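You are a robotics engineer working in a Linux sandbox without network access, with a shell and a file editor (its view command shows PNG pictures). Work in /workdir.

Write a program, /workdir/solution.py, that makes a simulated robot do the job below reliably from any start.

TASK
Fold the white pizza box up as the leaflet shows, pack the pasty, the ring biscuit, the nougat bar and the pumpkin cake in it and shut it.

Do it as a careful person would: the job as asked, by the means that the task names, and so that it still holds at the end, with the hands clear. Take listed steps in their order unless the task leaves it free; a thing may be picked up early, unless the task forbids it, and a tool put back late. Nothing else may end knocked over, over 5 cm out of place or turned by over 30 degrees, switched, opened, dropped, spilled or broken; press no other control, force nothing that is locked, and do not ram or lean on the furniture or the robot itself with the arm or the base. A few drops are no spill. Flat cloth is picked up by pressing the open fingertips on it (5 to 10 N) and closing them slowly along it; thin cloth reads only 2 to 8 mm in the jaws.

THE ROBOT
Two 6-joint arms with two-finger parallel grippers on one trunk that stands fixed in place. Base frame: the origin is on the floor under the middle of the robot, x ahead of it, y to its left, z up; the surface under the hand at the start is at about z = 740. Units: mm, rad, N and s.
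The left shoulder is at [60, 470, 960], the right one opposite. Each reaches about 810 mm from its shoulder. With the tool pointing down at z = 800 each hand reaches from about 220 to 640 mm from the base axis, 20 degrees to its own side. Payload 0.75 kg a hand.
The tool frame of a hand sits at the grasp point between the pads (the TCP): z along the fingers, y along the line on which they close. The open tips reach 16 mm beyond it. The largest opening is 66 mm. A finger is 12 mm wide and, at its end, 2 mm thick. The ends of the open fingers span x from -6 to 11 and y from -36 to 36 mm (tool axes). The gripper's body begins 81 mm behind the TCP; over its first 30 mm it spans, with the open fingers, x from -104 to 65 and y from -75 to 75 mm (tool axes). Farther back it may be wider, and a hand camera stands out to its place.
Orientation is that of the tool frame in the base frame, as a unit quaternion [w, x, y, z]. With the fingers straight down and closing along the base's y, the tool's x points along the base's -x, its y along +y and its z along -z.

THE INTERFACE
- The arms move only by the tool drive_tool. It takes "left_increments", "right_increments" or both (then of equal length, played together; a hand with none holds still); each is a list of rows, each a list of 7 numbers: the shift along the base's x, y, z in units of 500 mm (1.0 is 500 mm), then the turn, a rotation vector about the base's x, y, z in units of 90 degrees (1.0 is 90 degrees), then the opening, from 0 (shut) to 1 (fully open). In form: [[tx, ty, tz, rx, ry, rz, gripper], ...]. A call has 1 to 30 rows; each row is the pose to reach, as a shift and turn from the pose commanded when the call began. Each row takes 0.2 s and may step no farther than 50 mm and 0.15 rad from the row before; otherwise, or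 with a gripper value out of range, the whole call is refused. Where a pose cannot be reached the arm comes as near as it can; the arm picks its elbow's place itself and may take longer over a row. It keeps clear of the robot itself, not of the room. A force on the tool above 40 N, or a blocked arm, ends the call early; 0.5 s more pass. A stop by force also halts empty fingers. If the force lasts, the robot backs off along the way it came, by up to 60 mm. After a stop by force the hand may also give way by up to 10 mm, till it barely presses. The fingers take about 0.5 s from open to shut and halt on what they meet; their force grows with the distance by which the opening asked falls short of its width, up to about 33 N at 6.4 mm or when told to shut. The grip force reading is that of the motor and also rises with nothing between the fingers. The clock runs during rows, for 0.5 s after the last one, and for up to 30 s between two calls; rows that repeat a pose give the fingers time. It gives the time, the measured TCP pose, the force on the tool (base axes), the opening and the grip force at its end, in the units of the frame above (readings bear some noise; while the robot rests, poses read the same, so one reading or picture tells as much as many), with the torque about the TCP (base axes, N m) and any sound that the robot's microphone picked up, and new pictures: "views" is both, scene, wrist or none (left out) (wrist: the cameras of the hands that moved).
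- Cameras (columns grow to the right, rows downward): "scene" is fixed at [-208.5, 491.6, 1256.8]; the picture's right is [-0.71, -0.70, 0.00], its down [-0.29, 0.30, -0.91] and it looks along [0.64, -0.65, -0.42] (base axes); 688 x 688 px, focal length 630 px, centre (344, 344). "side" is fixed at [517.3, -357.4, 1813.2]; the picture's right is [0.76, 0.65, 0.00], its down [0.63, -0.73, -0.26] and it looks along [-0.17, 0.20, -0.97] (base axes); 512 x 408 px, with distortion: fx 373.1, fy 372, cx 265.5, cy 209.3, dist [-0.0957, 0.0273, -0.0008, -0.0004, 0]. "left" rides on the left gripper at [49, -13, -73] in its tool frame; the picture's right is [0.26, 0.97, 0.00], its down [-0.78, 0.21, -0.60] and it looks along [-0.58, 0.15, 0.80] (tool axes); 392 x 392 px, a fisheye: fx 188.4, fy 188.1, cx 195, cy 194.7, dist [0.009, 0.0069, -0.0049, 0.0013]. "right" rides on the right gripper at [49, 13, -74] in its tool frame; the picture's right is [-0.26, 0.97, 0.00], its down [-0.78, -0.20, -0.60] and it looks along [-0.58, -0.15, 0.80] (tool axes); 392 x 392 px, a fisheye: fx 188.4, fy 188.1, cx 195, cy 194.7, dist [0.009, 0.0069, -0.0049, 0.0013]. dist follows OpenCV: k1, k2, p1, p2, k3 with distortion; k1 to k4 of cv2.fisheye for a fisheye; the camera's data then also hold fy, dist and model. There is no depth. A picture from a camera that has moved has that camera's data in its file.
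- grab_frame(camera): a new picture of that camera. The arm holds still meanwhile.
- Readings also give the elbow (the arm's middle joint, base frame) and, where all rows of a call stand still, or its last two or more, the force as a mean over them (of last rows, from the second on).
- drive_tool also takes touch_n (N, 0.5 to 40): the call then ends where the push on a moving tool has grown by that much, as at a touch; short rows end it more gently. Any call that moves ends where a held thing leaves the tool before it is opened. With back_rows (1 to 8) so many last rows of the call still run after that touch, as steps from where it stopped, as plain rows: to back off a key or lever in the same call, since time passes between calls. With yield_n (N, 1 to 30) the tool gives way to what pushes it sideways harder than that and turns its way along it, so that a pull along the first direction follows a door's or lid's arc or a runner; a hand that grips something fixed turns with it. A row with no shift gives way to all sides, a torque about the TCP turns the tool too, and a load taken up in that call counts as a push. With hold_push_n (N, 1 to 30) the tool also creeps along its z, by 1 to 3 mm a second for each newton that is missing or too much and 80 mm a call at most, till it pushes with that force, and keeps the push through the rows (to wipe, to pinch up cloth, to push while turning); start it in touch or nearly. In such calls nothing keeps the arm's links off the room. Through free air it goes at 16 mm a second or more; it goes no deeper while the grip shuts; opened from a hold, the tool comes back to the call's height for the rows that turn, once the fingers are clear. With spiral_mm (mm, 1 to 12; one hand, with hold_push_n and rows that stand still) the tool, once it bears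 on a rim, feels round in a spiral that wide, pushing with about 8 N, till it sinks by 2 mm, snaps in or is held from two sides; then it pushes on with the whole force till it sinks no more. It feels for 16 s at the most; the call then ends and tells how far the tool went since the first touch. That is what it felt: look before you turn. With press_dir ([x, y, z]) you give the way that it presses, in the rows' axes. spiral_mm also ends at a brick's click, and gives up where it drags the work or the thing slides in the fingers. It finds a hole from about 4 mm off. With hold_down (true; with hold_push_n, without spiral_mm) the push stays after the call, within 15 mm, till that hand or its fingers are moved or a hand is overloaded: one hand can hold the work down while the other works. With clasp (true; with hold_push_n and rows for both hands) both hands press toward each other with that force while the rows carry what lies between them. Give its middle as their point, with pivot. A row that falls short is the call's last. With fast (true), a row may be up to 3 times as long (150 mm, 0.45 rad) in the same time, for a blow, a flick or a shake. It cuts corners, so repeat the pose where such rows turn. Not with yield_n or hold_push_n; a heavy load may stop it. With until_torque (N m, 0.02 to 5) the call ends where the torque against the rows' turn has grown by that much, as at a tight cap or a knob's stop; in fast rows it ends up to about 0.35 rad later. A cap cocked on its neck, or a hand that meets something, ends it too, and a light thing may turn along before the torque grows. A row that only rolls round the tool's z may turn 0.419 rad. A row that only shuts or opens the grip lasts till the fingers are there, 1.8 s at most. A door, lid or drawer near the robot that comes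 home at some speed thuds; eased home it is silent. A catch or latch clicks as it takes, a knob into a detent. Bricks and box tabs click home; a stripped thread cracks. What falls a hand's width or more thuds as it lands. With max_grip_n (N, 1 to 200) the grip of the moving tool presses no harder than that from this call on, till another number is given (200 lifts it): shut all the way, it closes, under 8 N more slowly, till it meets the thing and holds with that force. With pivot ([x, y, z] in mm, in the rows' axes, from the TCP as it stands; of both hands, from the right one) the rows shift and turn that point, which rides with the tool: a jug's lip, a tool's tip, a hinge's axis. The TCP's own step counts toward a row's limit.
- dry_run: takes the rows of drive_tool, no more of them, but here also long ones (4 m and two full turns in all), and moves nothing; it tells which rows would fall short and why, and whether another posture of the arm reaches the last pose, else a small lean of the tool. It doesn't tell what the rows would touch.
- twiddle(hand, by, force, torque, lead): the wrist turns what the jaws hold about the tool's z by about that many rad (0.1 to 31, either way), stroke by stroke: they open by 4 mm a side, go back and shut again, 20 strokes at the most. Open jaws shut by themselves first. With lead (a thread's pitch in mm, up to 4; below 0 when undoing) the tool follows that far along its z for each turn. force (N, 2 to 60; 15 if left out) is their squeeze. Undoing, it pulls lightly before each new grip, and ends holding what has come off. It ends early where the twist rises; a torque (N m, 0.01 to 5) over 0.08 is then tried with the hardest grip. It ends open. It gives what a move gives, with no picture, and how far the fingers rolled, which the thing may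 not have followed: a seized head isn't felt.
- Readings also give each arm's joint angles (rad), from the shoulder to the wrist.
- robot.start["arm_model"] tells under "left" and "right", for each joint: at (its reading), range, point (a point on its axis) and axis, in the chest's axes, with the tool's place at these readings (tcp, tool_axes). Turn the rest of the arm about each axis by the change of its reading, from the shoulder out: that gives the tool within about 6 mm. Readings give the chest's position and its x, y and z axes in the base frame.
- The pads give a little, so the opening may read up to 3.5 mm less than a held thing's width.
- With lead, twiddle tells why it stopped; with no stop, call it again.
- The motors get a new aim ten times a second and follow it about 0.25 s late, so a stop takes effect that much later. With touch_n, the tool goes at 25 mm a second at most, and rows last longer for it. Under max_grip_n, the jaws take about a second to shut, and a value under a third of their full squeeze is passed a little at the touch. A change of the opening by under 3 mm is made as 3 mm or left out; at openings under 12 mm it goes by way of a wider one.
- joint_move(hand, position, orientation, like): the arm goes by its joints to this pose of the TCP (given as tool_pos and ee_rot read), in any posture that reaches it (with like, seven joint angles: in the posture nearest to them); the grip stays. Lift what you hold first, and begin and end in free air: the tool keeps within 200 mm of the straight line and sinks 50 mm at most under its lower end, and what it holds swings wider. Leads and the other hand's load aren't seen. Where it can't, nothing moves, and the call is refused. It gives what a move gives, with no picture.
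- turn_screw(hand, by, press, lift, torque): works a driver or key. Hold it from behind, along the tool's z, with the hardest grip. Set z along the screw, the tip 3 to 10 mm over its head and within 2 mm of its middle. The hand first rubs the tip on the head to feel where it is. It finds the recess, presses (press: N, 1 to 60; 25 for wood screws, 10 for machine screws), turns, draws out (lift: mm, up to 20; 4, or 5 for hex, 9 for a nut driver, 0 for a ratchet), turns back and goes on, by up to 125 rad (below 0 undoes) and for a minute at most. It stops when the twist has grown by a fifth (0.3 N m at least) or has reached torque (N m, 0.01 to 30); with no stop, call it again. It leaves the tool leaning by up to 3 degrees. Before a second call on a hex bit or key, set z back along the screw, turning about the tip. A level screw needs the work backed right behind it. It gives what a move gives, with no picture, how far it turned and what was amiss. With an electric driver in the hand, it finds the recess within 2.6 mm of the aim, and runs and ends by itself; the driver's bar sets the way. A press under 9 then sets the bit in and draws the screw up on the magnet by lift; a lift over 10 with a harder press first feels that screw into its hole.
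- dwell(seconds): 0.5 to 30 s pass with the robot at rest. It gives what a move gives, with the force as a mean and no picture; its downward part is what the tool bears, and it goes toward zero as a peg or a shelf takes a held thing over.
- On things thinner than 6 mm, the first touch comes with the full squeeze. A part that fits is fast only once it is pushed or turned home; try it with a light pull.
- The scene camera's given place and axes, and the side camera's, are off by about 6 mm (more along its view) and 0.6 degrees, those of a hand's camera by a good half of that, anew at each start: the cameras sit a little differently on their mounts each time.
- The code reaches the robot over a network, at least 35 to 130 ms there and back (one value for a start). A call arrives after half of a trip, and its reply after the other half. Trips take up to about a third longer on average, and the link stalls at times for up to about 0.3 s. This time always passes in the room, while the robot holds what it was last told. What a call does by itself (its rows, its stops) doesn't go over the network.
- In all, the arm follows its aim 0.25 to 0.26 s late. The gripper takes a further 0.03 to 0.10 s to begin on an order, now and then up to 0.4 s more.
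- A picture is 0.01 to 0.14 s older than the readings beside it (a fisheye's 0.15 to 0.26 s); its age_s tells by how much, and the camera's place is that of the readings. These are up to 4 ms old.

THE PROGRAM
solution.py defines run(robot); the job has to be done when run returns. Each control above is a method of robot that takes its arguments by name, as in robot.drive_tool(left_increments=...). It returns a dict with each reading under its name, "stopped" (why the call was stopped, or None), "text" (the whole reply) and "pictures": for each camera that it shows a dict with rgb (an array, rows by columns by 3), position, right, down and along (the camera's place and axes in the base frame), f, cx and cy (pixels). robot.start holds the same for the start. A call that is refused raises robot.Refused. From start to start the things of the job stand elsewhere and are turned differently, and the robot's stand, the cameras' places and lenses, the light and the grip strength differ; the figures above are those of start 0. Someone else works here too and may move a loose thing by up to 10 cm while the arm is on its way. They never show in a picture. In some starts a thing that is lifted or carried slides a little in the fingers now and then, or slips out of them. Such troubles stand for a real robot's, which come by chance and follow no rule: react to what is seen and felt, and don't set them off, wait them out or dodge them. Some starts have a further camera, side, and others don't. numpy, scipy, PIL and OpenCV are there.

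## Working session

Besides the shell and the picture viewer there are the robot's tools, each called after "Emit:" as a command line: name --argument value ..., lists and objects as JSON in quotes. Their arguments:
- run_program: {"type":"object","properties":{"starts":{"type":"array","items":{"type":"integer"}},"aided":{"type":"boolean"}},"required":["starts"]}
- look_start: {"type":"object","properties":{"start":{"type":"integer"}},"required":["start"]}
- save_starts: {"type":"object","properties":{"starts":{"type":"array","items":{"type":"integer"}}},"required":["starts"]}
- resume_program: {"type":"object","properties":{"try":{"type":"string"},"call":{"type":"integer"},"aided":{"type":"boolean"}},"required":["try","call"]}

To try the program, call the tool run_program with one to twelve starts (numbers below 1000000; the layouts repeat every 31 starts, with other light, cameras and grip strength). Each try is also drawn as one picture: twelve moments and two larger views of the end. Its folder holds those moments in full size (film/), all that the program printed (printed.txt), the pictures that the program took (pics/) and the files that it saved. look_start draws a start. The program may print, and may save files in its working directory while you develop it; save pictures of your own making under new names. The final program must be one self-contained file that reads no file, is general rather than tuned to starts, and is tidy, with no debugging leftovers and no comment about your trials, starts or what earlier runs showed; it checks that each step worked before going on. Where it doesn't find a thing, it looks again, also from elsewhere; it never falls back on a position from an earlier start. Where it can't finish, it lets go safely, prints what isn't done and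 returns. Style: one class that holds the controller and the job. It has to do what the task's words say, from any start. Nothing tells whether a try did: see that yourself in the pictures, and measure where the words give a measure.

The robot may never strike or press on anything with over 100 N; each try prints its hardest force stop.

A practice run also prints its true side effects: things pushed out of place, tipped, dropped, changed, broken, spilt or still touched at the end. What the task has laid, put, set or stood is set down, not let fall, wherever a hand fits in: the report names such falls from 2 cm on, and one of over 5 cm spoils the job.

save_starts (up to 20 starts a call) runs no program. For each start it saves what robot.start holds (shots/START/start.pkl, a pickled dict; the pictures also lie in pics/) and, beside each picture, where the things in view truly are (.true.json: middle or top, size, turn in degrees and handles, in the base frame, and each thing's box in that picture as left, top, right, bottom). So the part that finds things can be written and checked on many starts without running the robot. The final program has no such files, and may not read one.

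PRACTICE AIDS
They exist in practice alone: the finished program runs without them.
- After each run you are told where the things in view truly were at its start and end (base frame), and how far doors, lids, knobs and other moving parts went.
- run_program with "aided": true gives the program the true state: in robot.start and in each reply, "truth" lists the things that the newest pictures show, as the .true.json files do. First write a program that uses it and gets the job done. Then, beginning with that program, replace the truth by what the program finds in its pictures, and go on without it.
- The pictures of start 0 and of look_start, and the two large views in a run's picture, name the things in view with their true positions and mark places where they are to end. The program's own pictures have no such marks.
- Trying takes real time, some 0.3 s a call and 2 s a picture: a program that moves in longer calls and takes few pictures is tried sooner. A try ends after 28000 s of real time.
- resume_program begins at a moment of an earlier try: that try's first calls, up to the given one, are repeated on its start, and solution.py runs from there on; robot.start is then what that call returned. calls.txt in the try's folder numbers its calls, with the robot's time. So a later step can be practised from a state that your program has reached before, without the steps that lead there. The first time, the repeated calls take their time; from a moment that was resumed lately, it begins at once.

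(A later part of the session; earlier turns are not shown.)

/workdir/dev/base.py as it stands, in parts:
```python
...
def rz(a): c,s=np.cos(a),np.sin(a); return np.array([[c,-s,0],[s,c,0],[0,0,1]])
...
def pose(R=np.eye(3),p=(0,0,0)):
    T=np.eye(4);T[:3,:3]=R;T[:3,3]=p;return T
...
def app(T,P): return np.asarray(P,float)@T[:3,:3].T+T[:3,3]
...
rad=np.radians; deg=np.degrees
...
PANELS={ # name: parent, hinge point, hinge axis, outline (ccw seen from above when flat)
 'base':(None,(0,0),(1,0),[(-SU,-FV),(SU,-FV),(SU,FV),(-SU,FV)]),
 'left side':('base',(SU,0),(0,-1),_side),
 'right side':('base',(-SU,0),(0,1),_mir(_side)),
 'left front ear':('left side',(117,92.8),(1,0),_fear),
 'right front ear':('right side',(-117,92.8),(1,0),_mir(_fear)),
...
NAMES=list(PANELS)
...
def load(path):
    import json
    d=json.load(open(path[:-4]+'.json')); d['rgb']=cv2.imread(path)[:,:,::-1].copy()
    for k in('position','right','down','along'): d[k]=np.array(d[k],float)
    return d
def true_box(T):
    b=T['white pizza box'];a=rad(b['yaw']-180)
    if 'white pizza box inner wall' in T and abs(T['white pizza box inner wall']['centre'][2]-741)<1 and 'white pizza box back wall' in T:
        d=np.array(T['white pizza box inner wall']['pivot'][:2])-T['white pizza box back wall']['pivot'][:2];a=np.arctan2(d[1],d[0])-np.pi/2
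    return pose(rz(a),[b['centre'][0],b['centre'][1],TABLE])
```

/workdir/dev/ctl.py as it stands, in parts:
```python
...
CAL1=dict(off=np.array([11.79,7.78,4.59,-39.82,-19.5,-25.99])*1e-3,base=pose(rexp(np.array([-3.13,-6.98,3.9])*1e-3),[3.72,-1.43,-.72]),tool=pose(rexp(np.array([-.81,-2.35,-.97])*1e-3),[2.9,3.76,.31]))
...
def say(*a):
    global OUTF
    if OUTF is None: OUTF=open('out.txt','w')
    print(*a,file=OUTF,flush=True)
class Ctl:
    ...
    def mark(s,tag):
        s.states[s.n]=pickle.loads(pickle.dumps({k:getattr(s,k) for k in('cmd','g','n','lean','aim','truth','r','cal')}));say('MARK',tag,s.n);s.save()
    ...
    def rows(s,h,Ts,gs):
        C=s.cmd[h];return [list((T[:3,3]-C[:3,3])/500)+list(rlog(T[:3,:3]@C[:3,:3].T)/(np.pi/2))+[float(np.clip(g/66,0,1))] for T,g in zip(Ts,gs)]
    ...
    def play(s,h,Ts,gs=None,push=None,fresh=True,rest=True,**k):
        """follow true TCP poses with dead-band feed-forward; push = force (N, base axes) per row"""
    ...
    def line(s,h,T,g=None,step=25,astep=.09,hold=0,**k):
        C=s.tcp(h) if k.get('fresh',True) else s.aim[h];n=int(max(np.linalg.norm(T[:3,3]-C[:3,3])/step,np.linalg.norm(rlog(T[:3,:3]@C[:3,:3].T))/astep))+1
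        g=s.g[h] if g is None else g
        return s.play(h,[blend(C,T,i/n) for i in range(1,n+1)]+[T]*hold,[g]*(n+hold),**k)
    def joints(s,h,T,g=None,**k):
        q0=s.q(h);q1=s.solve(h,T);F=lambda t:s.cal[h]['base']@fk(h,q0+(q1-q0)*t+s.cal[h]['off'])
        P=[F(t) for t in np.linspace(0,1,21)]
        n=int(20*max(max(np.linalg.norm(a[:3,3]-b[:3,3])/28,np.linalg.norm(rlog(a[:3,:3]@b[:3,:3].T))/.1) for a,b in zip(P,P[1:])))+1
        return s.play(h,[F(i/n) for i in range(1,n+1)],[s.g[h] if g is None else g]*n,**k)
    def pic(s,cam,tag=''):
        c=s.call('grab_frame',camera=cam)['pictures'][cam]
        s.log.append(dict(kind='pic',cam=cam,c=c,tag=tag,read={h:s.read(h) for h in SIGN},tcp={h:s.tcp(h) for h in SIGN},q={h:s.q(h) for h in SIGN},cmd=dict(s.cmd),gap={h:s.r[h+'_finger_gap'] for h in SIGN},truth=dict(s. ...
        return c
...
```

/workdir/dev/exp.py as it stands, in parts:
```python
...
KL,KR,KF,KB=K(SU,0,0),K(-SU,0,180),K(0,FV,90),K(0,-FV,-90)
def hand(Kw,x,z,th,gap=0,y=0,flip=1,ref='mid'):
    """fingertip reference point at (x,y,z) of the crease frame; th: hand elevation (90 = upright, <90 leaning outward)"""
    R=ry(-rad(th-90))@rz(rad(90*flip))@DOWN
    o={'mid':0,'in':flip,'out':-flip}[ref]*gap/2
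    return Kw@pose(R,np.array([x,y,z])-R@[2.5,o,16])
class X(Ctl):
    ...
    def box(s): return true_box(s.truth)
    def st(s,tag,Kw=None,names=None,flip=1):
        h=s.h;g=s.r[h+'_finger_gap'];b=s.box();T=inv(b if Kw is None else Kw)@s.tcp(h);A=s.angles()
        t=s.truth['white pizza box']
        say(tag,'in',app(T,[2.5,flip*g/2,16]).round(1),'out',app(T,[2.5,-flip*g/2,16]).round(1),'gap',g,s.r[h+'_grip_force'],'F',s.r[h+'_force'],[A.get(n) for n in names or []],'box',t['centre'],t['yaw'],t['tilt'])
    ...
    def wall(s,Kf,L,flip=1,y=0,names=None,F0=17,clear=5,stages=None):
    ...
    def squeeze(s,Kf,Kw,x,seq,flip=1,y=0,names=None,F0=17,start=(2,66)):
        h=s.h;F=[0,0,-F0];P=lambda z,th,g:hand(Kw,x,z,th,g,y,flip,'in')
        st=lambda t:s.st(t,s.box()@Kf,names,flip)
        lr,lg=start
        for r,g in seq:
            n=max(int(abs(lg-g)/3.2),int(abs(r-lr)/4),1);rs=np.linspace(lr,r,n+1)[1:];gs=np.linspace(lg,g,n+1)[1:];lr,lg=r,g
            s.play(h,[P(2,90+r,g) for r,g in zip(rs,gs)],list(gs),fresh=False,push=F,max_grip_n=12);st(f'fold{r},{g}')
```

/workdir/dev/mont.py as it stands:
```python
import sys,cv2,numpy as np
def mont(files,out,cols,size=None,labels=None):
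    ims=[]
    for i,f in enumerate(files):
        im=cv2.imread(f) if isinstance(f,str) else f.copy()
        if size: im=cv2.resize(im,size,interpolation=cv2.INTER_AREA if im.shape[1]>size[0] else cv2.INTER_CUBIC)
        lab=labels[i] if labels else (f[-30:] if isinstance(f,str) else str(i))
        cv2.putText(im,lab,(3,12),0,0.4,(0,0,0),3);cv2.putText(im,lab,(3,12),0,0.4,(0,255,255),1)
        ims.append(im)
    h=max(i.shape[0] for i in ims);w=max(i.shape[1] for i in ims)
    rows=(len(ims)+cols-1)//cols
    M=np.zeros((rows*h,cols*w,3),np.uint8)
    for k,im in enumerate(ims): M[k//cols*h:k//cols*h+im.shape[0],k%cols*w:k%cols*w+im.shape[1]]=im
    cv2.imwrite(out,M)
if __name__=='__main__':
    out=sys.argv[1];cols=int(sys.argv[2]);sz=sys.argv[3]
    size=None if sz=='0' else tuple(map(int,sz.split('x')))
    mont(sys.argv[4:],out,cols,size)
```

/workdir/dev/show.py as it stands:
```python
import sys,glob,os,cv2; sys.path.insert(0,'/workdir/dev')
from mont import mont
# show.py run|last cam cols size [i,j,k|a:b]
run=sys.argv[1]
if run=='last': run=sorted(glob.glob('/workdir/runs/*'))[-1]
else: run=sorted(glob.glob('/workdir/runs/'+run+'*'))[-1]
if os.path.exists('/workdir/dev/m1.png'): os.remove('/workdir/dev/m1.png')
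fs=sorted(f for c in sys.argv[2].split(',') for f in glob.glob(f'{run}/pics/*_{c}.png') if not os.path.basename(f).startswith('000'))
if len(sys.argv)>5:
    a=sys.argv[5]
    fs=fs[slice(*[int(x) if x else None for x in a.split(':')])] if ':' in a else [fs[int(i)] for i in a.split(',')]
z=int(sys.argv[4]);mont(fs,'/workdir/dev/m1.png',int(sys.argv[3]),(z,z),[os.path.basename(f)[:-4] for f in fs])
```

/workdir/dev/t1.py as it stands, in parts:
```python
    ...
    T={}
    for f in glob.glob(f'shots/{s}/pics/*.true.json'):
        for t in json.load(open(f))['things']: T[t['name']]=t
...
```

Emit:
run_program --starts '[1]' --aided true

```text
start 1: the program ran to its end; ended at 17 s after 8 calls; force stops 0; side effects: none; picture: runs/012_start1/film.png
truly, at the start (base frame, mm): white pizza box middle [369.0, -197.0, 741.0], turned 172.0 degrees; pasty middle [497.0, 80.0, 754.0], turned -160.0 degrees; white pizza box inside top [369.0, -199.0, 742.0], turned 172.0 degrees; ring biscuit middle [487.0, 157.0, 753.0], turned -164.0 degrees; nougat bar middle [452.0, 218.0, 753.0], turned -167.0 degrees; pumpkin cake middle [446.0, 276.0, 754.0], turned -162.0 degrees; white pizza box front wall middle [385.0, -77.0, 741.0], turned to -0.0 degrees (shut 90.0, open 0.0); white pizza box wall top middle [389.0, -49.0, 741.0], turned to -0.0 degrees (shut 90.0, open 0.0); white pizza box right front ear middle [270.0, -61.0, 741.0], turned to -0.0 degrees (shut 90.0, open 0.0); white pizza box inner wall middle [393.0, -22.0, 741.0], turned to 0.0 degrees (shut 90.0, open 0.0); baking sheet middle [470.0, 175.0, 744.0], turned -164.0 degrees; white pizza box right side middle [253.0, -181.0, 741.0], turned to 0.0 degrees (shut 90.0, open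 0.0); white pizza box left front ear middle [501.0, -92.0, 741.0], turned to -0.0 degrees (shut 90.0, open 0.0); white pizza box left side middle [484.0, -213.0, 741.0], turned to 0.0 degrees (shut 90.0, open 0.0); white pizza box back wall middle [352.0, -317.0, 741.0], turned to -0.0 degrees (shut 90.0, open 0.0); white pizza box right back ear middle [237.0, -301.0, 741.0], turned to 0.0 degrees (shut 90.0, open 0.0)
truly, at the end (base frame, mm): white pizza box middle [373.0, -198.0, 741.0], turned 172.0 degrees; pasty middle [497.0, 80.0, 754.0], turned -160.0 degrees; white pizza box inside top [373.0, -200.0, 742.0], turned 172.0 degrees; ring biscuit middle [487.0, 157.0, 753.0], turned -164.0 degrees; nougat bar middle [452.0, 218.0, 753.0], turned -167.0 degrees; pumpkin cake middle [446.0, 276.0, 754.0], turned -162.0 degrees; white pizza box left side middle [488.0, -215.0, 746.0], turned to 11.8 degrees (shut 90.0, open 0.0); white pizza box left back ear middle [471.0, -334.0, 746.0], turned to 0.0 degrees (shut 90.0, open 0.0); white pizza box left front ear middle [505.0, -94.0, 746.0], turned to 0.0 degrees (shut 90.0, open 0.0); white pizza box back wall middle [356.0, -318.0, 741.0], turned to 0.0 degrees (shut 90.0, open 0.0); white pizza box front wall middle [391.0, -79.0, 741.0], turned to 0.0 degrees (shut 90.0, open 0.0); white pizza box wall top middle [395.0, -51.0, 741.0], turned to 0.0 degrees (shut 90.0, open 0.0); box leaflet middle [626.0, -268.0, 873.0], turned -93.0 degrees; white pizza box inner wall middle [399.0, -23.0, 741.0], turned to 0.0 degrees (shut 90.0, open 0.0); white pizza box right side middle [258.0, -182.0, 741.0], turned to 0.0 degrees (shut 90.0, open 0.0); white pizza box right back ear middle [241.0, -301.0, 741.0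], turned to 0.0 degrees (shut 90.0, open 0.0)
truly, parts that move: white pizza box front wall turns from 90 (shut) to 0 (open) degrees: -0 at the start, -0 to -0 on the way, 0 at the end; white pizza box wall top turns from 90 (shut) to 0 (open) degrees: -0 at the start, -0 to -0 on the way, 0 at the end; white pizza box right front ear turns from 90 (shut) to 0 (open) degrees: -0 at the start, -0 to -0 on the way, -0 at the end; white pizza box inner wall turns from 90 (shut) to 0 (open) degrees: 0 at the start, 0 to 0 on the way, 0 at the end; white pizza box right side turns from 90 (shut) to 0 (open) degrees: 0 at the start, 0 to 0 on the way, 0 at the end; white pizza box left front ear turns from 90 (shut) to 0 (open) degrees: -0 at the start, -0 to -0 on the way, 0 at the end; white pizza box left side turns from 90 (shut) to 0 (open) degrees: 0 at the start, 0 to 28.9 on the way, 11.8 at the end; white pizza box back wall turns from 90 (shut) to 0 (open) degrees: -0 at the start, -0 to -0 on the way, 0 at the end
```

```bash
cd /workdir; cat runs/$(ls runs | tail -1)/out.txt | cut -c1-200; python3 dev/show.py last scene,right 2 600
```

```text
down in [-12.4  -3.3   1.8] out [52.9 -3.1 -0.6] gap 65.3 0.0 F [-0.5, 1.3, 21.5] [0.0] box [369.0, -197.0, 741.0] 172.0 0
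close in [-12.4  -3.1   2. ] out [49.9 -2.6  0.2] gap 62.4 7.7 F [4.7, 2.0, 18.4] [0.4] box [370.0, -197.0, 741.0] 172.0 0
roll12 G62.0 in [-12.7  -2.9   2.7] out [47.6 -2.5 14.4] gap 61.4 7.9 F [2.6, 0.4, 17.2] [16.6] box [370.0, -197.0, 741.0] 172.0 0
roll22 G61.3 in [-13.4  -2.7   2.8] out [43.2 -2.1 24.3] gap 60.5 3.4 F [3.9, 2.5, 19.7] [28.9] box [370.0, -197.0, 741.0] 172.0 0
roll32 G60.1 in [-12.9  -2.9   2.7] out [14.1 -2.1 18. ] gap 31.0 0.0 F [-4.2, 1.3, 9.5] [11.8] box [373.0, -198.0, 741.0] 172.0 0
Traceback (most recent call last):
  File "/workdir/dev/ctl.py", line 97, in run
    try: f(robot)
         ~^^^^^^^
  File "solution.py", line 7, in run
    Kw,x,a=c.ctx
           ^^^^^
AttributeError: 'X' object has no attribute 'ctx'
Traceback (most recent call last):
  File "/workdir/dev/show.py", line 12, in <module>
    z=int(sys.argv[4]);mont(fs,'/workdir/dev/m1.png',int(sys.argv[3]),(z,z),[os.path.basename(f)[:-4] for f in fs])
                       ~~~~^^^^^^^^^^^^^^^^^^^^^^^^^^^^^^^^^^^^^^^^^^^^^^^^^^^^^^^^^^^^^^^^^^^^^^^^^^^^^^^^^^^^^^^^
  File "/workdir/dev/mont.py", line 10, in mont
    h=max(i.shape[0] for i in ims);w=max(i.shape[1] for i in ims)
ValueError: max() iterable argument is empty
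```

```bash
cd /workdir; cat > solution.py <<'EOF'
import sys; sys.path.insert(0,'/workdir/dev')
from exp import *
@main
def run(robot):
    c=X(robot,CAL1);h='right';N=['left side']
    c.ctx=None
    c.wall(KL,50.8,names=N,F0=20,stages=[[(22,10)],[(20,8),(32,7)],[(15,7),(25,7),(32,7)],[(15,7),(25,7),(32,7)]])
    c.mark('left');c.pic('scene')
    Kw=c.box()@KL;x=-11
    c.squeeze(KL,Kw,x,[(2,45),(2,35),(5,25),(25,14),(50,10),(50,6),(20,30)],names=N,start=(2,c.r[h+'_finger_gap']))
    c.line(h,hand(Kw,x,90,100,30,ref='in'),30);c.st('up',c.box()@KL,N);c.mark('done');c.pic('scene')
EOF
```

```text
(no output)
```

Emit:
run_program --starts '[1]' --aided true

```text
start 1: the program ran to its end; ended at 68 s after 35 calls; force stops 0; side effects: none; picture: runs/013_start1/film.png
truly, at the start (base frame, mm): white pizza box middle [369.0, -197.0, 741.0], turned 172.0 degrees; pasty middle [497.0, 80.0, 754.0], turned -160.0 degrees; white pizza box inside top [369.0, -199.0, 742.0], turned 172.0 degrees; ring biscuit middle [487.0, 157.0, 753.0], turned -164.0 degrees; nougat bar middle [452.0, 218.0, 753.0], turned -167.0 degrees; pumpkin cake middle [446.0, 276.0, 754.0], turned -162.0 degrees; white pizza box front wall middle [385.0, -77.0, 741.0], turned to -0.0 degrees (shut 90.0, open 0.0); white pizza box wall top middle [389.0, -49.0, 741.0], turned to -0.0 degrees (shut 90.0, open 0.0); white pizza box right front ear middle [270.0, -61.0, 741.0], turned to -0.0 degrees (shut 90.0, open 0.0); white pizza box inner wall middle [393.0, -22.0, 741.0], turned to 0.0 degrees (shut 90.0, open 0.0); baking sheet middle [470.0, 175.0, 744.0], turned -164.0 degrees; white pizza box right side middle [253.0, -181.0, 741.0], turned to 0.0 degrees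 (shut 90.0, open 0.0); white pizza box left front ear middle [501.0, -92.0, 741.0], turned to -0.0 degrees (shut 90.0, open 0.0); white pizza box left side middle [484.0, -213.0, 741.0], turned to 0.0 degrees (shut 90.0, open 0.0); white pizza box back wall middle [352.0, -317.0, 741.0], turned to -0.0 degrees (shut 90.0, open 0.0); white pizza box right back ear middle [237.0, -301.0, 741.0], turned to 0.0 degrees (shut 90.0, open 0.0)
truly, at the end (base frame, mm): white pizza box middle [356.0, -202.0, 741.0], turned 172.0 degrees; pasty middle [497.0, 80.0, 754.0], turned -160.0 degrees; white pizza box inside top [356.0, -203.0, 743.0], turned 172.0 degrees; ring biscuit middle [487.0, 157.0, 753.0], turned -164.0 degrees; nougat bar middle [452.0, 218.0, 753.0], turned -167.0 degrees; pumpkin cake middle [446.0, 276.0, 754.0], turned -162.0 degrees; white pizza box left side middle [454.0, -215.0, 765.0], turned to 72.1 degrees (shut 90.0, open 0.0); white pizza box left front ear middle [471.0, -94.0, 765.0], turned to -0.9 degrees (shut 90.0, open 0.0); white pizza box left back ear middle [438.0, -334.0, 765.0], turned to -1.0 degrees (shut 90.0, open 0.0); box leaflet middle [626.0, -268.0, 873.0], turned -93.0 degrees; white pizza box front wall middle [373.0, -82.0, 741.0], turned to 0.0 degrees (shut 90.0, open 0.0); white pizza box back wall middle [340.0, -321.0, 741.0], turned to -0.0 degrees (shut 90.0, open 0.0); white pizza box wall top middle [376.0, -54.0, 741.0], turned to -0.0 degrees (shut 90.0, open 0.0); white pizza box inner wall middle [380.0, -26.0, 741.0], turned to -0.0 degrees (shut 90.0, open 0.0); white pizza box right side middle [241.0, -186.0, 741.0], turned to 0.0 degrees (shut 90.0, open 0.0); white pizza box left lid wing middle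 [430.0, -455.0, 741.0], turned to 0.0 degrees (shut 90.0, open 0.0)
truly, parts that move: white pizza box front wall turns from 90 (shut) to 0 (open) degrees: -0 at the start, -0 to -0 on the way, 0 at the end; white pizza box wall top turns from 90 (shut) to 0 (open) degrees: -0 at the start, -0 to -0 on the way, -0 at the end; white pizza box right front ear turns from 90 (shut) to 0 (open) degrees: -0 at the start, -0 to -0 on the way, -0 at the end; white pizza box inner wall turns from 90 (shut) to 0 (open) degrees: 0 at the start, 0 to 0 on the way, -0 at the end; white pizza box right side turns from 90 (shut) to 0 (open) degrees: 0 at the start, 0 to 0 on the way, 0 at the end; white pizza box left front ear turns from 90 (shut) to 0 (open) degrees: -0 at the start, -1 to -0 on the way, -0.9 at the end; white pizza box left side turns from 90 (shut) to 0 (open) degrees: 0 at the start, 0 to 135.8 on the way, 72.1 at the end; white pizza box back wall turns from 90 (shut) to 0 (open) degrees: -0 at the start, -0 to -0 on the way, -0 at the end
```

```bash
cd /workdir; cat runs/$(ls runs | tail -1)/out.txt | cut -c1-200; python3 dev/show.py last scene,right 2 600
```

```text
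down in [-13.6  -3.7   2. ] out [52.2 -3.3 -0.4] gap 65.9 0.1 F [-0.1, 1.4, 21.5] [0.0] box [369.0, -197.0, 741.0] 172.0 0
close in [-13.6  -3.5   2. ] out [49.8 -3.  -0.1] gap 63.4 7.7 F [5.0, 2.3, 19.8] [0.1] box [370.0, -197.0, 741.0] 172.0 0
roll22 G62.2 in [-14.4  -2.8   2.8] out [43.  -1.9 24.6] gap 61.4 7.9 F [4.9, 3.2, 21.4] [29.2] box [370.0, -197.0, 741.0] 172.0 0
back in [-13.1  -3.4   1.9] out [52.2 -3.5  2.9] gap 65.3 0.0 F [0.6, 0.2, 18.1] [8.7] box [369.0, -197.0, 741.0] 172.0 0
close in [-13.   -3.4   2.1] out [50.  -3.5  3.1] gap 63.0 6.4 F [5.0, 1.4, 22.7] [8.9] box [369.0, -197.0, 741.0] 172.0 0
roll20 G61.7 in [-13.6  -3.2   2.7] out [44.1 -3.  22.1] gap 60.8 7.8 F [4.2, 2.5, 22.0] [31.7] box [369.0, -197.0, 741.0] 172.0 0
roll32 G60.0 in [-14.6  -3.    2.7] out [36.3 -2.8 32.5] gap 58.9 5.9 F [-0.1, 1.6, 23.4] [46.8] box [369.0, -197.0, 741.0] 172.0 0
back in [-13.   -3.6   2.1] out [52.  -3.7  2.8] gap 65.0 0.0 F [3.0, 0.4, 19.9] [19.5] box [369.0, -197.0, 741.0] 172.0 0
close in [-13.   -3.8   2.2] out [46.4 -3.8  3.3] gap 59.5 6.8 F [0.5, -0.2, 20.4] [20.3] box [369.0, -197.0, 741.0] 172.0 0
roll15 G58.2 in [-13.4  -3.5   2.6] out [42.6 -3.3 16.3] gap 57.6 6.5 F [3.5, 2.5, 22.9] [37.2] box [369.0, -197.0, 741.0] 172.0 0
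roll25 G56.8 in [-13.8  -3.2   2.5] out [36.9 -3.  24.7] gap 55.4 4.9 F [0.1, 1.8, 23.2] [50.2] box [369.0, -197.0, 741.0] 172.0 0
roll32 G55.6 in [-14.5  -3.1   2.7] out [31.9 -2.7 29.9] gap 53.8 4.7 F [-1.9, -0.7, 23.3] [59.1] box [369.0, -197.0, 741.0] 172.0 0
back in [-12.5  -3.8   2.2] out [52.5 -3.8  2.9] gap 65.0 0.1 F [0.7, -1.1, 17.6] [26.8] box [369.0, -197.0, 741.0] 172.0 0
close in [-12.3  -3.7   2. ] out [43.7 -3.7  3.1] gap 56.0 7.6 F [4.4, 1.1, 23.5] [27.1] box [369.0, -197.0, 741.0] 172.0 0
roll15 G54.5 in [-12.7  -3.5   2.6] out [39.6 -3.4 15.3] gap 53.8 5.6 F [4.6, 2.9, 22.9] [43.4] box [369.0, -197.0, 741.0] 172.0 0
roll25 G52.9 in [-12.1  -3.9   2.8] out [34.5 -3.3 23.3] gap 50.9 6.0 F [3.7, 0.3, 15.8] [56.4] box [368.0, -197.0, 741.0] 172.0 0
roll32 G51.6 in [-12.3  -2.7   2.8] out [29.9 -2.  27.8] gap 49.0 5.8 F [1.7, -0.4, 18.7] [65.0] box [368.0, -198.0, 741.0] 172.0 0
back in [-10.8  -3.5   2.1] out [54.5 -3.5  3. ] gap 65.3 0.0 F [0.0, -0.1, 17.2] [31.4] box [367.0, -198.0, 741.0] 172.0 0
MARK left 25
fold2,45 in [-10.7  -3.7   2.2] out [35.1 -3.7  3.5] gap 45.8 1.4 F [8.4, 3.5, 16.7] [43.5] box [367.0, -198.0, 741.0] 172.0 0
fold2,35 in [-10.8  -3.7   2.3] out [24.1 -3.8  3.1] gap 34.9 0.7 F [9.5, 4.0, 15.6] [58.5] box [367.0, -198.0, 741.0] 172.0 0
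fold5,25 in [-11.   -3.5   2.3] out [13.5 -3.5  4.3] gap 24.6 0.2 F [8.6, 3.9, 16.2] [74.3] box [367.0, -198.0, 741.0] 172.0 0
fold25,14 in [-11.7  -3.2   2.9] out [ 1.7 -3.1  8.9] gap 14.7 0.2 F [8.1, 4.5, 15.9] [104.3] box [366.0, -198.0, 741.0] 172.0 0
fold50,10 in [-12.2  -4.3   2.6] out [-6.5 -4.2  9. ] gap 8.6 0.0 F [1.5, 1.4, 15.0] [131.6] box [364.0, -198.0, 741.0] 172.0 0
fold50,6 in [-11.5  -4.4   3. ] out [-7.6 -4.3  7.3] gap 5.8 0.1 F [3.1, -0.1, 13.2] [135.8] box [364.0, -198.0, 741.0] 172.0 0
fold20,30 in [-10.   -3.1   2.8] out [17.2 -2.6 12.2] gap 28.8 0.1 F [0.7, -0.1, 16.5] [81.3] box [363.0, -199.0, 741.0] 172.0 0
up in [-1.9  4.9 93.2] out [27.8  5.1 98. ] gap 30.1 0.0 F [1.9, 0.3, -1.0] [72.1] box [356.0, -202.0, 741.0] 172.0 0
MARK done 34
```

```bash
cd /workdir
cat >> dev/exp.py <<'EOF'
    def seq(s,Kw,x,seq,start,flip=1,y=0,F0=18,**k):
        P=lambda z,th,g:hand(Kw,x,z,th,g,y,flip,'in');lr,lg=start;Ts=[];G=[]
        for r,g in seq:
            n=max(int(abs(lg-g)/4),int(abs(r-lr)/5),1);rs=np.linspace(lr,r,n+1)[1:];gs=np.linspace(lg,g,n+1)[1:];lr,lg=r,g
            Ts+=[P(2,90+r,g) for r,g in zip(rs,gs)];G+=list(gs)
        return s.play(s.h,Ts,G,fresh=False,push=[0,0,-F0],**k)
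    def land(s,Kw,x,r,flip=1,y=0,g=66,F0=18,high=75):
        P=lambda z:hand(Kw,x,z,90+r,g,y,flip,'in')
        s.joints(s.h,P(high),g);s.line(s.h,P(7),g);s.line(s.h,P(2),step=2,push=[0,0,-F0])
    def leave(s,Kw,x,r,flip=1,y=0,g=66,high=75):
        s.line(s.h,hand(Kw,x,8,90+r,g,y,flip,'in'),g,step=3,rest=False);s.line(s.h,hand(Kw,x,high,90+r,g,y,flip,'in'),g)
    def full(s,Kf,L,flip,name,y=0,peak=165):
        N=[name];st=lambda t:s.st(t,s.box()@Kf,N,flip)
        s.wall(Kf,L,flip,y,names=N,F0=20,stages=[[(28,10)],[(35,8)],[(35,7)]])
        Kw,x,a=s.ctx
        s.seq(Kw,x,[(2,40),(5,26),(25,15),(48,9)],(2,66),flip,y,max_grip_n=14);st('over')
        s.seq(Kw,x,[(20,35),(2,60)],(48,9),flip,y);st('rel')
        s.leave(Kw,x,2,flip,y,60);st('left')
        Kw=s.box()@Kf;a=.78*L;f=rad(180-peak);r=45
        g=(a*np.tan(f)-.3)/(np.sin(rad(r))+np.cos(rad(r))*np.tan(f))
        s.land(Kw,-a+1.5,2,flip,y);st('landed')
        s.seq(Kw,-a+1.5,[(20,45),(40,30),(45,g)],(2,66),flip,y,max_grip_n=14);st('flat')
        s.seq(Kw,-a+1.5,[(35,40),(2,62)],(45,g),flip,y);st('rel')
        s.leave(Kw,-a+1.5,2,flip,y,62);st('left')
EOF
cat > solution.py <<'EOF'
import sys; sys.path.insert(0,'/workdir/dev')
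from exp import *
@main
def run(robot):
    c=X(robot,CAL1);h='right'
    c.full(KL,50.8,1,'left side');c.mark('left')
    c.full(KR,50.8,-1,'right side');c.mark('right')
    c.pic('scene');c.pic('side')
EOF
```

```text
(no output)
```

Emit:
run_program --starts '[1]' --aided true

```text
start 1: the program ran to its end; ended at 75 s after 33 calls; force stops 0; side effects: none; picture: runs/014_start1/film.png
truly, at the start (base frame, mm): white pizza box middle [369.0, -197.0, 741.0], turned 172.0 degrees; pasty middle [497.0, 80.0, 754.0], turned -160.0 degrees; white pizza box inside top [369.0, -199.0, 742.0], turned 172.0 degrees; ring biscuit middle [487.0, 157.0, 753.0], turned -164.0 degrees; nougat bar middle [452.0, 218.0, 753.0], turned -167.0 degrees; pumpkin cake middle [446.0, 276.0, 754.0], turned -162.0 degrees; white pizza box front wall middle [385.0, -77.0, 741.0], turned to -0.0 degrees (shut 90.0, open 0.0); white pizza box wall top middle [389.0, -49.0, 741.0], turned to -0.0 degrees (shut 90.0, open 0.0); white pizza box right front ear middle [270.0, -61.0, 741.0], turned to -0.0 degrees (shut 90.0, open 0.0); white pizza box inner wall middle [393.0, -22.0, 741.0], turned to 0.0 degrees (shut 90.0, open 0.0); baking sheet middle [470.0, 175.0, 744.0], turned -164.0 degrees; white pizza box right side middle [253.0, -181.0, 741.0], turned to 0.0 degrees (shut 90.0, open 0.0); white pizza box left front ear middle [501.0, -92.0, 741.0], turned to -0.0 degrees (shut 90.0, open 0.0); white pizza box left side middle [484.0, -213.0, 741.0], turned to 0.0 degrees (shut 90.0, open 0.0); white pizza box back wall middle [352.0, -317.0, 741.0], turned to -0.0 degrees (shut 90.0, open 0.0); white pizza box right back ear middle [237.0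, -301.0, 741.0], turned to 0.0 degrees (shut 90.0, open 0.0)
truly, at the end (base frame, mm): white pizza box middle [356.0, -198.0, 741.0], turned 172.0 degrees; pasty middle [497.0, 80.0, 754.0], turned -160.0 degrees; white pizza box inside top [356.0, -200.0, 743.0], turned 172.0 degrees; ring biscuit middle [487.0, 157.0, 753.0], turned -164.0 degrees; nougat bar middle [452.0, 218.0, 753.0], turned -167.0 degrees; pumpkin cake middle [446.0, 276.0, 754.0], turned -162.0 degrees; white pizza box right side middle [240.0, -182.0, 741.0], turned to 0.0 degrees (shut 90.0, open 0.0); white pizza box right back ear middle [224.0, -301.0, 741.0], turned to 0.1 degrees (shut 90.0, open 0.0); white pizza box right front ear middle [257.0, -61.0, 741.0], turned to 0.0 degrees (shut 90.0, open 0.0); white pizza box front wall middle [373.0, -78.0, 741.0], turned to 0.1 degrees (shut 90.0, open 0.0); white pizza box back wall middle [339.0, -318.0, 741.0], turned to 0.0 degrees (shut 90.0, open 0.0); white pizza box wall top middle [377.0, -51.0, 741.0], turned to -0.0 degrees (shut 90.0, open 0.0); white pizza box left side middle [451.0, -212.0, 766.0], turned to 78.1 degrees (shut 90.0, open 0.0); white pizza box inner wall middle [380.0, -23.0, 741.0], turned to -0.0 degrees (shut 90.0, open 0.0); white pizza box left back ear middle [435.0, -331.0, 766.0], turned to -0.9 degrees (shut 90.0, open 0.0); white pizza box left front ear middle [469.0, -91.0, 766.0], turned to -0.9 degrees (shut 90.0, open 0.0)
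truly, parts that move: white pizza box front wall turns from 90 (shut) to 0 (open) degrees: -0 at the start, -0 to 0.1 on the way, 0.1 at the end; white pizza box wall top turns from 90 (shut) to 0 (open) degrees: -0 at the start, -0 to -0 on the way, -0 at the end; white pizza box right front ear turns from 90 (shut) to 0 (open) degrees: -0 at the start, -0 to -0 on the way, 0 at the end; white pizza box inner wall turns from 90 (shut) to 0 (open) degrees: 0 at the start, 0 to 0 on the way, -0 at the end; white pizza box right side turns from 90 (shut) to 0 (open) degrees: 0 at the start, 0 to 0 on the way, 0 at the end; white pizza box left front ear turns from 90 (shut) to 0 (open) degrees: -0 at the start, -10.3 to -0 on the way, -0.9 at the end; white pizza box left side turns from 90 (shut) to 0 (open) degrees: 0 at the start, 0 to 143.7 on the way, 78.1 at the end; white pizza box back wall turns from 90 (shut) to 0 (open) degrees: -0 at the start, -0 to 0.1 on the way, 0 at the end
```

```bash
cd /workdir; cat runs/$(ls runs | tail -1)/out.txt | cut -c1-200; python3 dev/show.py last scene,side 2 600
```

```text
down in [-13.5  -4.4   1.9] out [51.7 -4.3 -0.5] gap 65.3 0.0 F [-3.7, -0.9, 23.8] [0.0] box [369.0, -197.0, 741.0] 172.0 0
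close in [-13.6  -4.6   1.9] out [49.8 -4.6 -0.3] gap 63.4 8.9 F [1.2, -0.1, 18.0] [0.0] box [370.0, -197.0, 741.0] 172.0 0
roll28 G61.5 in [-14.7  -3.9   2.9] out [39.2 -3.6 29.8] gap 60.2 8.8 F [0.0, 1.0, 24.2] [36.4] box [370.0, -197.0, 741.0] 172.0 0
back in [-12.5  -4.4   2.1] out [52.5 -4.3  2.9] gap 65.0 0.1 F [2.3, 0.3, 18.1] [13.0] box [369.0, -197.0, 741.0] 172.0 0
close in [-12.6  -4.    2. ] out [49.5 -4.   2.8] gap 62.1 6.8 F [2.4, -0.4, 21.6] [13.3] box [369.0, -197.0, 741.0] 172.0 0
roll35 G58.2 in [-13.7  -3.9   2.8] out [33.3 -3.2 33.8] gap 56.3 5.1 F [3.4, 1.9, 17.8] [54.9] box [369.0, -197.0, 741.0] 172.0 0
back in [-12.2  -4.3   2.2] out [53.1 -4.3  3. ] gap 65.3 0.0 F [3.9, 0.8, 17.9] [24.3] box [369.0, -197.0, 741.0] 172.0 0
close in [-11.9  -4.3   2.1] out [45.1 -4.3  3.2] gap 57.0 4.6 F [5.0, 1.2, 20.9] [24.6] box [369.0, -197.0, 741.0] 172.0 0
roll35 G52.2 in [-12.7  -4.4   3. ] out [28.4 -3.6 30.2] gap 49.3 4.9 F [4.5, 1.5, 15.7] [66.3] box [369.0, -197.0, 741.0] 172.0 0
back in [-11.2  -4.8   1.9] out [54.1 -4.6  3.2] gap 65.3 0.1 F [0.6, -2.2, 17.3] [31.1] box [368.0, -197.0, 741.0] 172.0 0
over in [-12.1  -4.3   2.7] out [-6.6 -4.1  8.5] gap 8.0 0.1 F [2.7, 0.1, 15.2] [130.5] box [368.0, -197.0, 741.0] 172.0 0
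rel in [-10.6  -3.5   2.1] out [49.2 -3.2  2.4] gap 59.8 0.1 F [-3.5, -3.2, 18.4] [69.1] box [365.0, -198.0, 741.0] 172.0 0
left in [-5.7  1.9 75.3] out [54.1  2.2 76.5] gap 59.8 0.0 F [4.6, 2.9, -1.0] [69.1] box [365.0, -198.0, 741.0] 172.0 0
landed in [-45.   -4.2   2.2] out [20.9 -4.   2.6] gap 65.9 0.1 F [1.8, 1.2, 22.4] [69.1] box [365.0, -198.0, 741.0] 172.0 0
flat in [-32.3  -5.4   5.8] out [-21.9  -5.2  15.8] gap 14.4 6.6 F [3.3, -1.6, 15.9] [143.7] box [358.0, -198.0, 741.0] 172.0 0
rel in [-33.1  -5.3   2.3] out [28.9 -4.6  2.8] gap 62.1 0.1 F [1.4, -1.4, 19.0] [78.1] box [356.0, -198.0, 741.0] 172.0 0
left in [-30.    1.4  76. ] out [32.4  1.7 77.2] gap 62.4 0.1 F [1.6, 0.6, -0.7] [78.1] box [356.0, -198.0, 741.0] 172.0 0
MARK left 27
down in [-6.8  3.2 24.4] out [59.1  3.9 24.2] gap 65.9 0.0 F [0.7, 0.0, 2.2] [0.0] box [356.0, -198.0, 741.0] 172.0 0
close in [ 6.   4.4 24.2] out [41.2  4.7 24.2] gap 35.2 0.0 F [0.4, 0.4, 1.2] [0.0] box [356.0, -198.0, 741.0] 172.0 0
roll28 G36.6 in [ 6.7  1.8 30.5] out [ 6.9  1.8 30.6] gap 0.3 0.0 F [-0.9, -0.2, 1.6] [0.0] box [356.0, -198.0, 741.0] 172.0 0
   s.seq(Kw,x,[(2,40),(5,26),(25,15),(48,9)],(2,66),flip,y,max_grip_n=14);st('over')
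    ~~~~~^^^^^^^^^^^^^^^^^^^^^^^^^^^^^^^^^^^^^^^^^^^^^^^^^^^^^^^^^^^^^^^^^
  File "/workdir/dev/exp.py", line 71, in seq
    return s.play(s.h,Ts,G,fresh=False,push=[0,0,-F0],**k)
           ~~~~~~^^^^^^^^^^^^^^^^^^^^^^^^^^^^^^^^^^^^^^^^^
  File "/workdir/dev/ctl.py", line 64, in play
    q=s.solve(h,T);d=q-prev;prev=q
  File "/workdir/dev/ctl.py", line 38, in solve
    if (q<RANGE[:,0]+.03).any() or (q>RANGE[:,1]-.03).any(): raise RuntimeError(f'limit {q}')
                                                             ^^^^^^^^^^^^^^^^^^^^^^^^^^^^^^^^
RuntimeError: limit [ 0.7   0.6   1.85 -0.68  0.51  3.06]
Traceback (most recent call last):
  File "/workdir/dev/show.py", line 12, in <module>
    z=int(sys.argv[4]);mont(fs,'/workdir/dev/m1.png',int(sys.argv[3]),(z,z),[os.path.basename(f)[:-4] for f in fs])
                       ~~~~^^^^^^^^^^^^^^^^^^^^^^^^^^^^^^^^^^^^^^^^^^^^^^^^^^^^^^^^^^^^^^^^^^^^^^^^^^^^^^^^^^^^^^^^
  File "/workdir/dev/mont.py", line 10, in mont
    h=max(i.shape[0] for i in ims);w=max(i.shape[1] for i in ims)
ValueError: max() iterable argument is empty
```

```bash
cd /workdir
cat > solution.py <<'EOF'
import sys; sys.path.insert(0,'/workdir/dev')
from exp import *
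@main
def run(robot):
    c=X(robot,None);h='right'
    say(c.r['chest position'] if 'chest position' in c.r else list(c.r))
    first=True
    for yaw in (90,0,180,-90):
      for y in (-100,-200,-300,-400):
        res=[]
        for x in (230,240,250,260,270,280,300):
            T=pose(rz(rad(yaw))@DOWN,[x,y,745])
            Tu=T.copy();Tu[2,3]=860;Tu[0,3]=330
            r=robot.dry_run(right_increments=c.rows(h,[Tu,T],[66,66]))
            t=r['text']
            if first: say(r);first=False
            res.append(t)
        say(yaw,y,[t[:90] for t in res if 'every' not in t.lower()][-1:],['ok' if len(t)==len(res[-1]) else 'X' for t in res])
EOF
```

```text
(no output)
```

Emit:
run_program --starts '[1]'

```text
start 1: the program ran to its end; ended at 6 s after 112 calls; force stops 0; side effects: none; picture: runs/015_start1/film.png
truly, at the start (base frame, mm): white pizza box middle [369.0, -197.0, 741.0], turned 172.0 degrees; pasty middle [497.0, 80.0, 754.0], turned -160.0 degrees; white pizza box inside top [369.0, -199.0, 742.0], turned 172.0 degrees; ring biscuit middle [487.0, 157.0, 753.0], turned -164.0 degrees; nougat bar middle [452.0, 218.0, 753.0], turned -167.0 degrees; pumpkin cake middle [446.0, 276.0, 754.0], turned -162.0 degrees; white pizza box front wall middle [385.0, -77.0, 741.0], turned to -0.0 degrees (shut 90.0, open 0.0); white pizza box wall top middle [389.0, -49.0, 741.0], turned to -0.0 degrees (shut 90.0, open 0.0); white pizza box right front ear middle [270.0, -61.0, 741.0], turned to -0.0 degrees (shut 90.0, open 0.0); white pizza box inner wall middle [393.0, -22.0, 741.0], turned to 0.0 degrees (shut 90.0, open 0.0); baking sheet middle [470.0, 175.0, 744.0], turned -164.0 degrees; white pizza box right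 side middle [253.0, -181.0, 741.0], turned to 0.0 degrees (shut 90.0, open 0.0); white pizza box left front ear middle [501.0, -92.0, 741.0], turned to -0.0 degrees (shut 90.0, open 0.0); white pizza box left side middle [484.0, -213.0, 741.0], turned to 0.0 degrees (shut 90.0, open 0.0); white pizza box back wall middle [352.0, -317.0, 741.0], turned to -0.0 degrees (shut 90.0, open 0.0); white pizza box right back ear middle [237.0, -301.0, 741.0], turned to 0.0 degrees (shut 90.0, open 0.0)
truly, at the end (base frame, mm): white pizza box middle [369.0, -197.0, 741.0], turned 172.0 degrees; pasty middle [497.0, 80.0, 754.0], turned -160.0 degrees; white pizza box inside top [369.0, -199.0, 742.0], turned 172.0 degrees; ring biscuit middle [487.0, 157.0, 753.0], turned -164.0 degrees; nougat bar middle [452.0, 218.0, 753.0], turned -167.0 degrees; pumpkin cake middle [446.0, 276.0, 754.0], turned -162.0 degrees; white pizza box front wall middle [385.0, -77.0, 741.0], turned to -0.0 degrees (shut 90.0, open 0.0); white pizza box wall top middle [389.0, -49.0, 741.0], turned to -0.0 degrees (shut 90.0, open 0.0); white pizza box right front ear middle [270.0, -61.0, 741.0], turned to -0.0 degrees (shut 90.0, open 0.0); white pizza box inner wall middle [393.0, -22.0, 741.0], turned to 0.0 degrees (shut 90.0, open 0.0); baking sheet middle [470.0, 175.0, 744.0], turned -164.0 degrees; white pizza box right side middle [253.0, -181.0, 741.0], turned to 0.0 degrees (shut 90.0, open 0.0); white pizza box left front ear middle [501.0, -92.0, 741.0], turned to -0.0 degrees (shut 90.0, open 0.0); white pizza box left side middle [484.0, -213.0, 741.0], turned to 0.0 degrees (shut 90.0, open 0.0); white pizza box back wall middle [352.0, -317.0, 741.0], turned to -0.0 degrees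 (shut 90.0, open 0.0); white pizza box right back ear middle [237.0, -301.0, 741.0], turned to 0.0 degrees (shut 90.0, open 0.0)
truly, parts that move: white pizza box front wall turns from 90 (shut) to 0 (open) degrees: -0 at the start, -0 to -0 on the way, -0 at the end; white pizza box wall top turns from 90 (shut) to 0 (open) degrees: -0 at the start, -0 to -0 on the way, -0 at the end; white pizza box right front ear turns from 90 (shut) to 0 (open) degrees: -0 at the start, -0 to -0 on the way, -0 at the end; white pizza box inner wall turns from 90 (shut) to 0 (open) degrees: 0 at the start, 0 to 0 on the way, 0 at the end; white pizza box right side turns from 90 (shut) to 0 (open) degrees: 0 at the start, 0 to 0 on the way, 0 at the end; white pizza box left front ear turns from 90 (shut) to 0 (open) degrees: -0 at the start, -0 to -0 on the way, -0 at the end; white pizza box left side turns from 90 (shut) to 0 (open) degrees: 0 at the start, 0 to 0 on the way, 0 at the end; white pizza box back wall turns from 90 (shut) to 0 (open) degrees: -0 at the start, -0 to -0 on the way, -0 at the end
```

```bash
cd /workdir; cat runs/$(ls runs | tail -1)/out.txt | cut -c1-900
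```

```text
[0.1, -0.0, 960.1]
{'stopped': None, 'text': "right hand would fall short: row 2 (row 2: the arm would meet the robot's body; short by 12.0 mm and 0.0 rad; no clear posture reaches the last pose from here; it does with the tool turned by [0.0, 0.262, 0.0] rad about the base axes)", 'right hand would fall short': "row 2 (row 2: the arm would meet the robot's body; short by 12.0 mm and 0.0 rad; no clear posture reaches the last pose from here; it does with the tool turned by [0.0, 0.262, 0.0] rad about the base axes)", 'pictures': {}}
90 -100 ["right hand would fall short: row 2 (row 2: the arm would meet the robot's body; short by 6"] ['X', 'X', 'X', 'ok', 'ok', 'ok', 'ok']
90 -200 ["right hand would fall short: row 2 (row 2: the arm would meet the robot's body; short by 6"] ['X', 'X', 'X', 'ok', 'ok', 'ok', 'ok']
90 -300 ["right hand would fall short: row 2 (row 2: the arm would meet the robot's body; short by 6"] ['X', 'X', 'X', 'ok', 'ok', 'ok', 'ok']
90 -400 ["right hand would fall short: row 2 (row 2: the arm would meet the robot's body; short by 6"] ['X', 'X', 'X', 'ok', 'ok', 'ok', 'ok']
0 -100 ["right hand would fall short: row 2 (row 2: the arm would meet the robot's body; short by 1"] ['X', 'ok', 'ok', 'ok', 'ok', 'ok', 'ok']
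0 -200 ["right hand would fall short: row 2 (row 2: the arm would meet the robot's body; short by 1"] ['X', 'ok', 'ok', 'ok', 'ok', 'ok', 'ok']
0 -300 ["right hand would fall short: row 2 (row 2: the arm would meet the robot's body; short by 1"] ['X', 'ok', 'ok', 'ok', 'ok', 'ok', 'ok']
0 -400 ["right hand would fall short: row 2 (row 2: the arm would meet the robot's body; short by 1"] ['X', 'ok', 'ok', 'ok', 'ok', 'ok', 'ok']
180 -100 [] ['ok', 'ok', 'ok', 'ok', 'ok', 'ok', 'ok']
180 -200 [] ['ok', 'ok', 'ok', 'ok', 'ok', 'ok', 'ok']
180 -300 [] ['ok', 'ok', 'ok', 'ok', 'ok', 'ok', 'ok']
180 -400 ["right hand would fall short: row 2 (row 2: the arm would meet the robot's body; short by 4"] ['X', 'X', 'X', 'X', 'X', 'ok', 'ok']
-90 -100 ["right hand would fall short: row 2 (row 2: the arm would meet the robot's body; short by 7"] ['X', 'X', 'X', 'ok', 'ok', 'ok', 'ok']
-90 -200 ["right hand would fall short: row 2 (row 2: the arm would meet the robot's body; short by 7"] ['X', 'X', 'X', 'ok', 'ok', 'ok', 'ok']
-90 -300 ["right hand would fall short: row 2 (row 2: the arm would meet the robot's body; short by 7"] ['X', 'X', 'X', 'ok', 'ok', 'ok', 'ok']
-90 -400 ["right hand would fall short: row 2 (row 2: the arm would meet the robot's body; short by 7"] ['X', 'X', 'X', 'ok', 'ok', 'ok', 'ok']
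```

```bash
cd /workdir
cat > /tmp/a.py <<'EOF'
import sys; sys.path.insert(0,'/workdir/dev')
from base import *
import json,glob
W=np.full((6*330,6*300,3),255,np.uint8)
for s in range(31):
    T={}
    for f in glob.glob(f'shots/{s}/pics/*.true.json'):
        d=json.load(open(f))
        for t in (d if isinstance(d,list) else d['things']): T[t['name']]=t
    if 'white pizza box' not in T: print(s,'nobox');continue
    B=true_box(T);ox,oy=(s%6)*300,(s//6)*330
    def px(P): P=np.array(P);return np.int32(np.c_[ox+(P[:,0]-0)*.33,oy+(450-P[:,1])*.28*1.0])
    def px(P): P=np.array(P,float);return np.int32(np.c_[ox+P[:,0]*.28,oy+(430-P[:,1])*.28])
    for n in NAMES: cv2.polylines(W,[px(app(B,np.c_[np.array(PANELS[n][3]),np.zeros(len(PANELS[n][3]))]))],True,(0,0,0))
    for n,t in T.items():
        if 'pizza' in n or 'size' not in t or 'centre' not in t: continue
        a,b=t['size'][0]/2,t['size'][1]/2;R=rz(rad(t['yaw']))
        cv2.polylines(W,[px(np.array([[a,b,0],[a,-b,0],[-a,-b,0],[-a,b,0]])@R.T+t['centre'])],True,(0,0,255) if 'leaf' in n else (0,128,0))
    cv2.polylines(W,[px([[165,430],[165,-700]])],False,(255,0,0))
    for y in(-470,470):
        a=np.linspace(-1.5,1.5,40);P=np.c_[60+603*np.cos(a),y+603*np.sin(a)];P=P[(P[:,1]<430)&(P[:,1]>-740)];cv2.polylines(W,[px(P)],False,(200,150,150))
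    cv2.putText(W,str(s),(ox+5,oy+20),0,.6,(0,0,0))
    l=T.get('box leaflet')
    if s<3: print(l,[n for n in T if 'pizza' not in n])
cv2.imwrite('dev/m1.png',W[:,:])
EOF
python3 /tmp/a.py
```

```text
{'name': 'box leaflet', 'centre': [637.0, -279.0, 873.0], 'size': [420.0, 193.0, 265.0], 'yaw': -80.0, 'tilt': 0, 'foot_top_z': [740.0, 1005.0], 'box': [24, 190, 81, 248]} ['pasty', 'ring biscuit', 'nougat bar', 'pumpkin cake', 'box leaflet']
None ['pasty', 'ring biscuit', 'nougat bar', 'pumpkin cake', 'baking sheet']
None ['pasty', 'ring biscuit', 'nougat bar', 'pumpkin cake', 'baking sheet']
```

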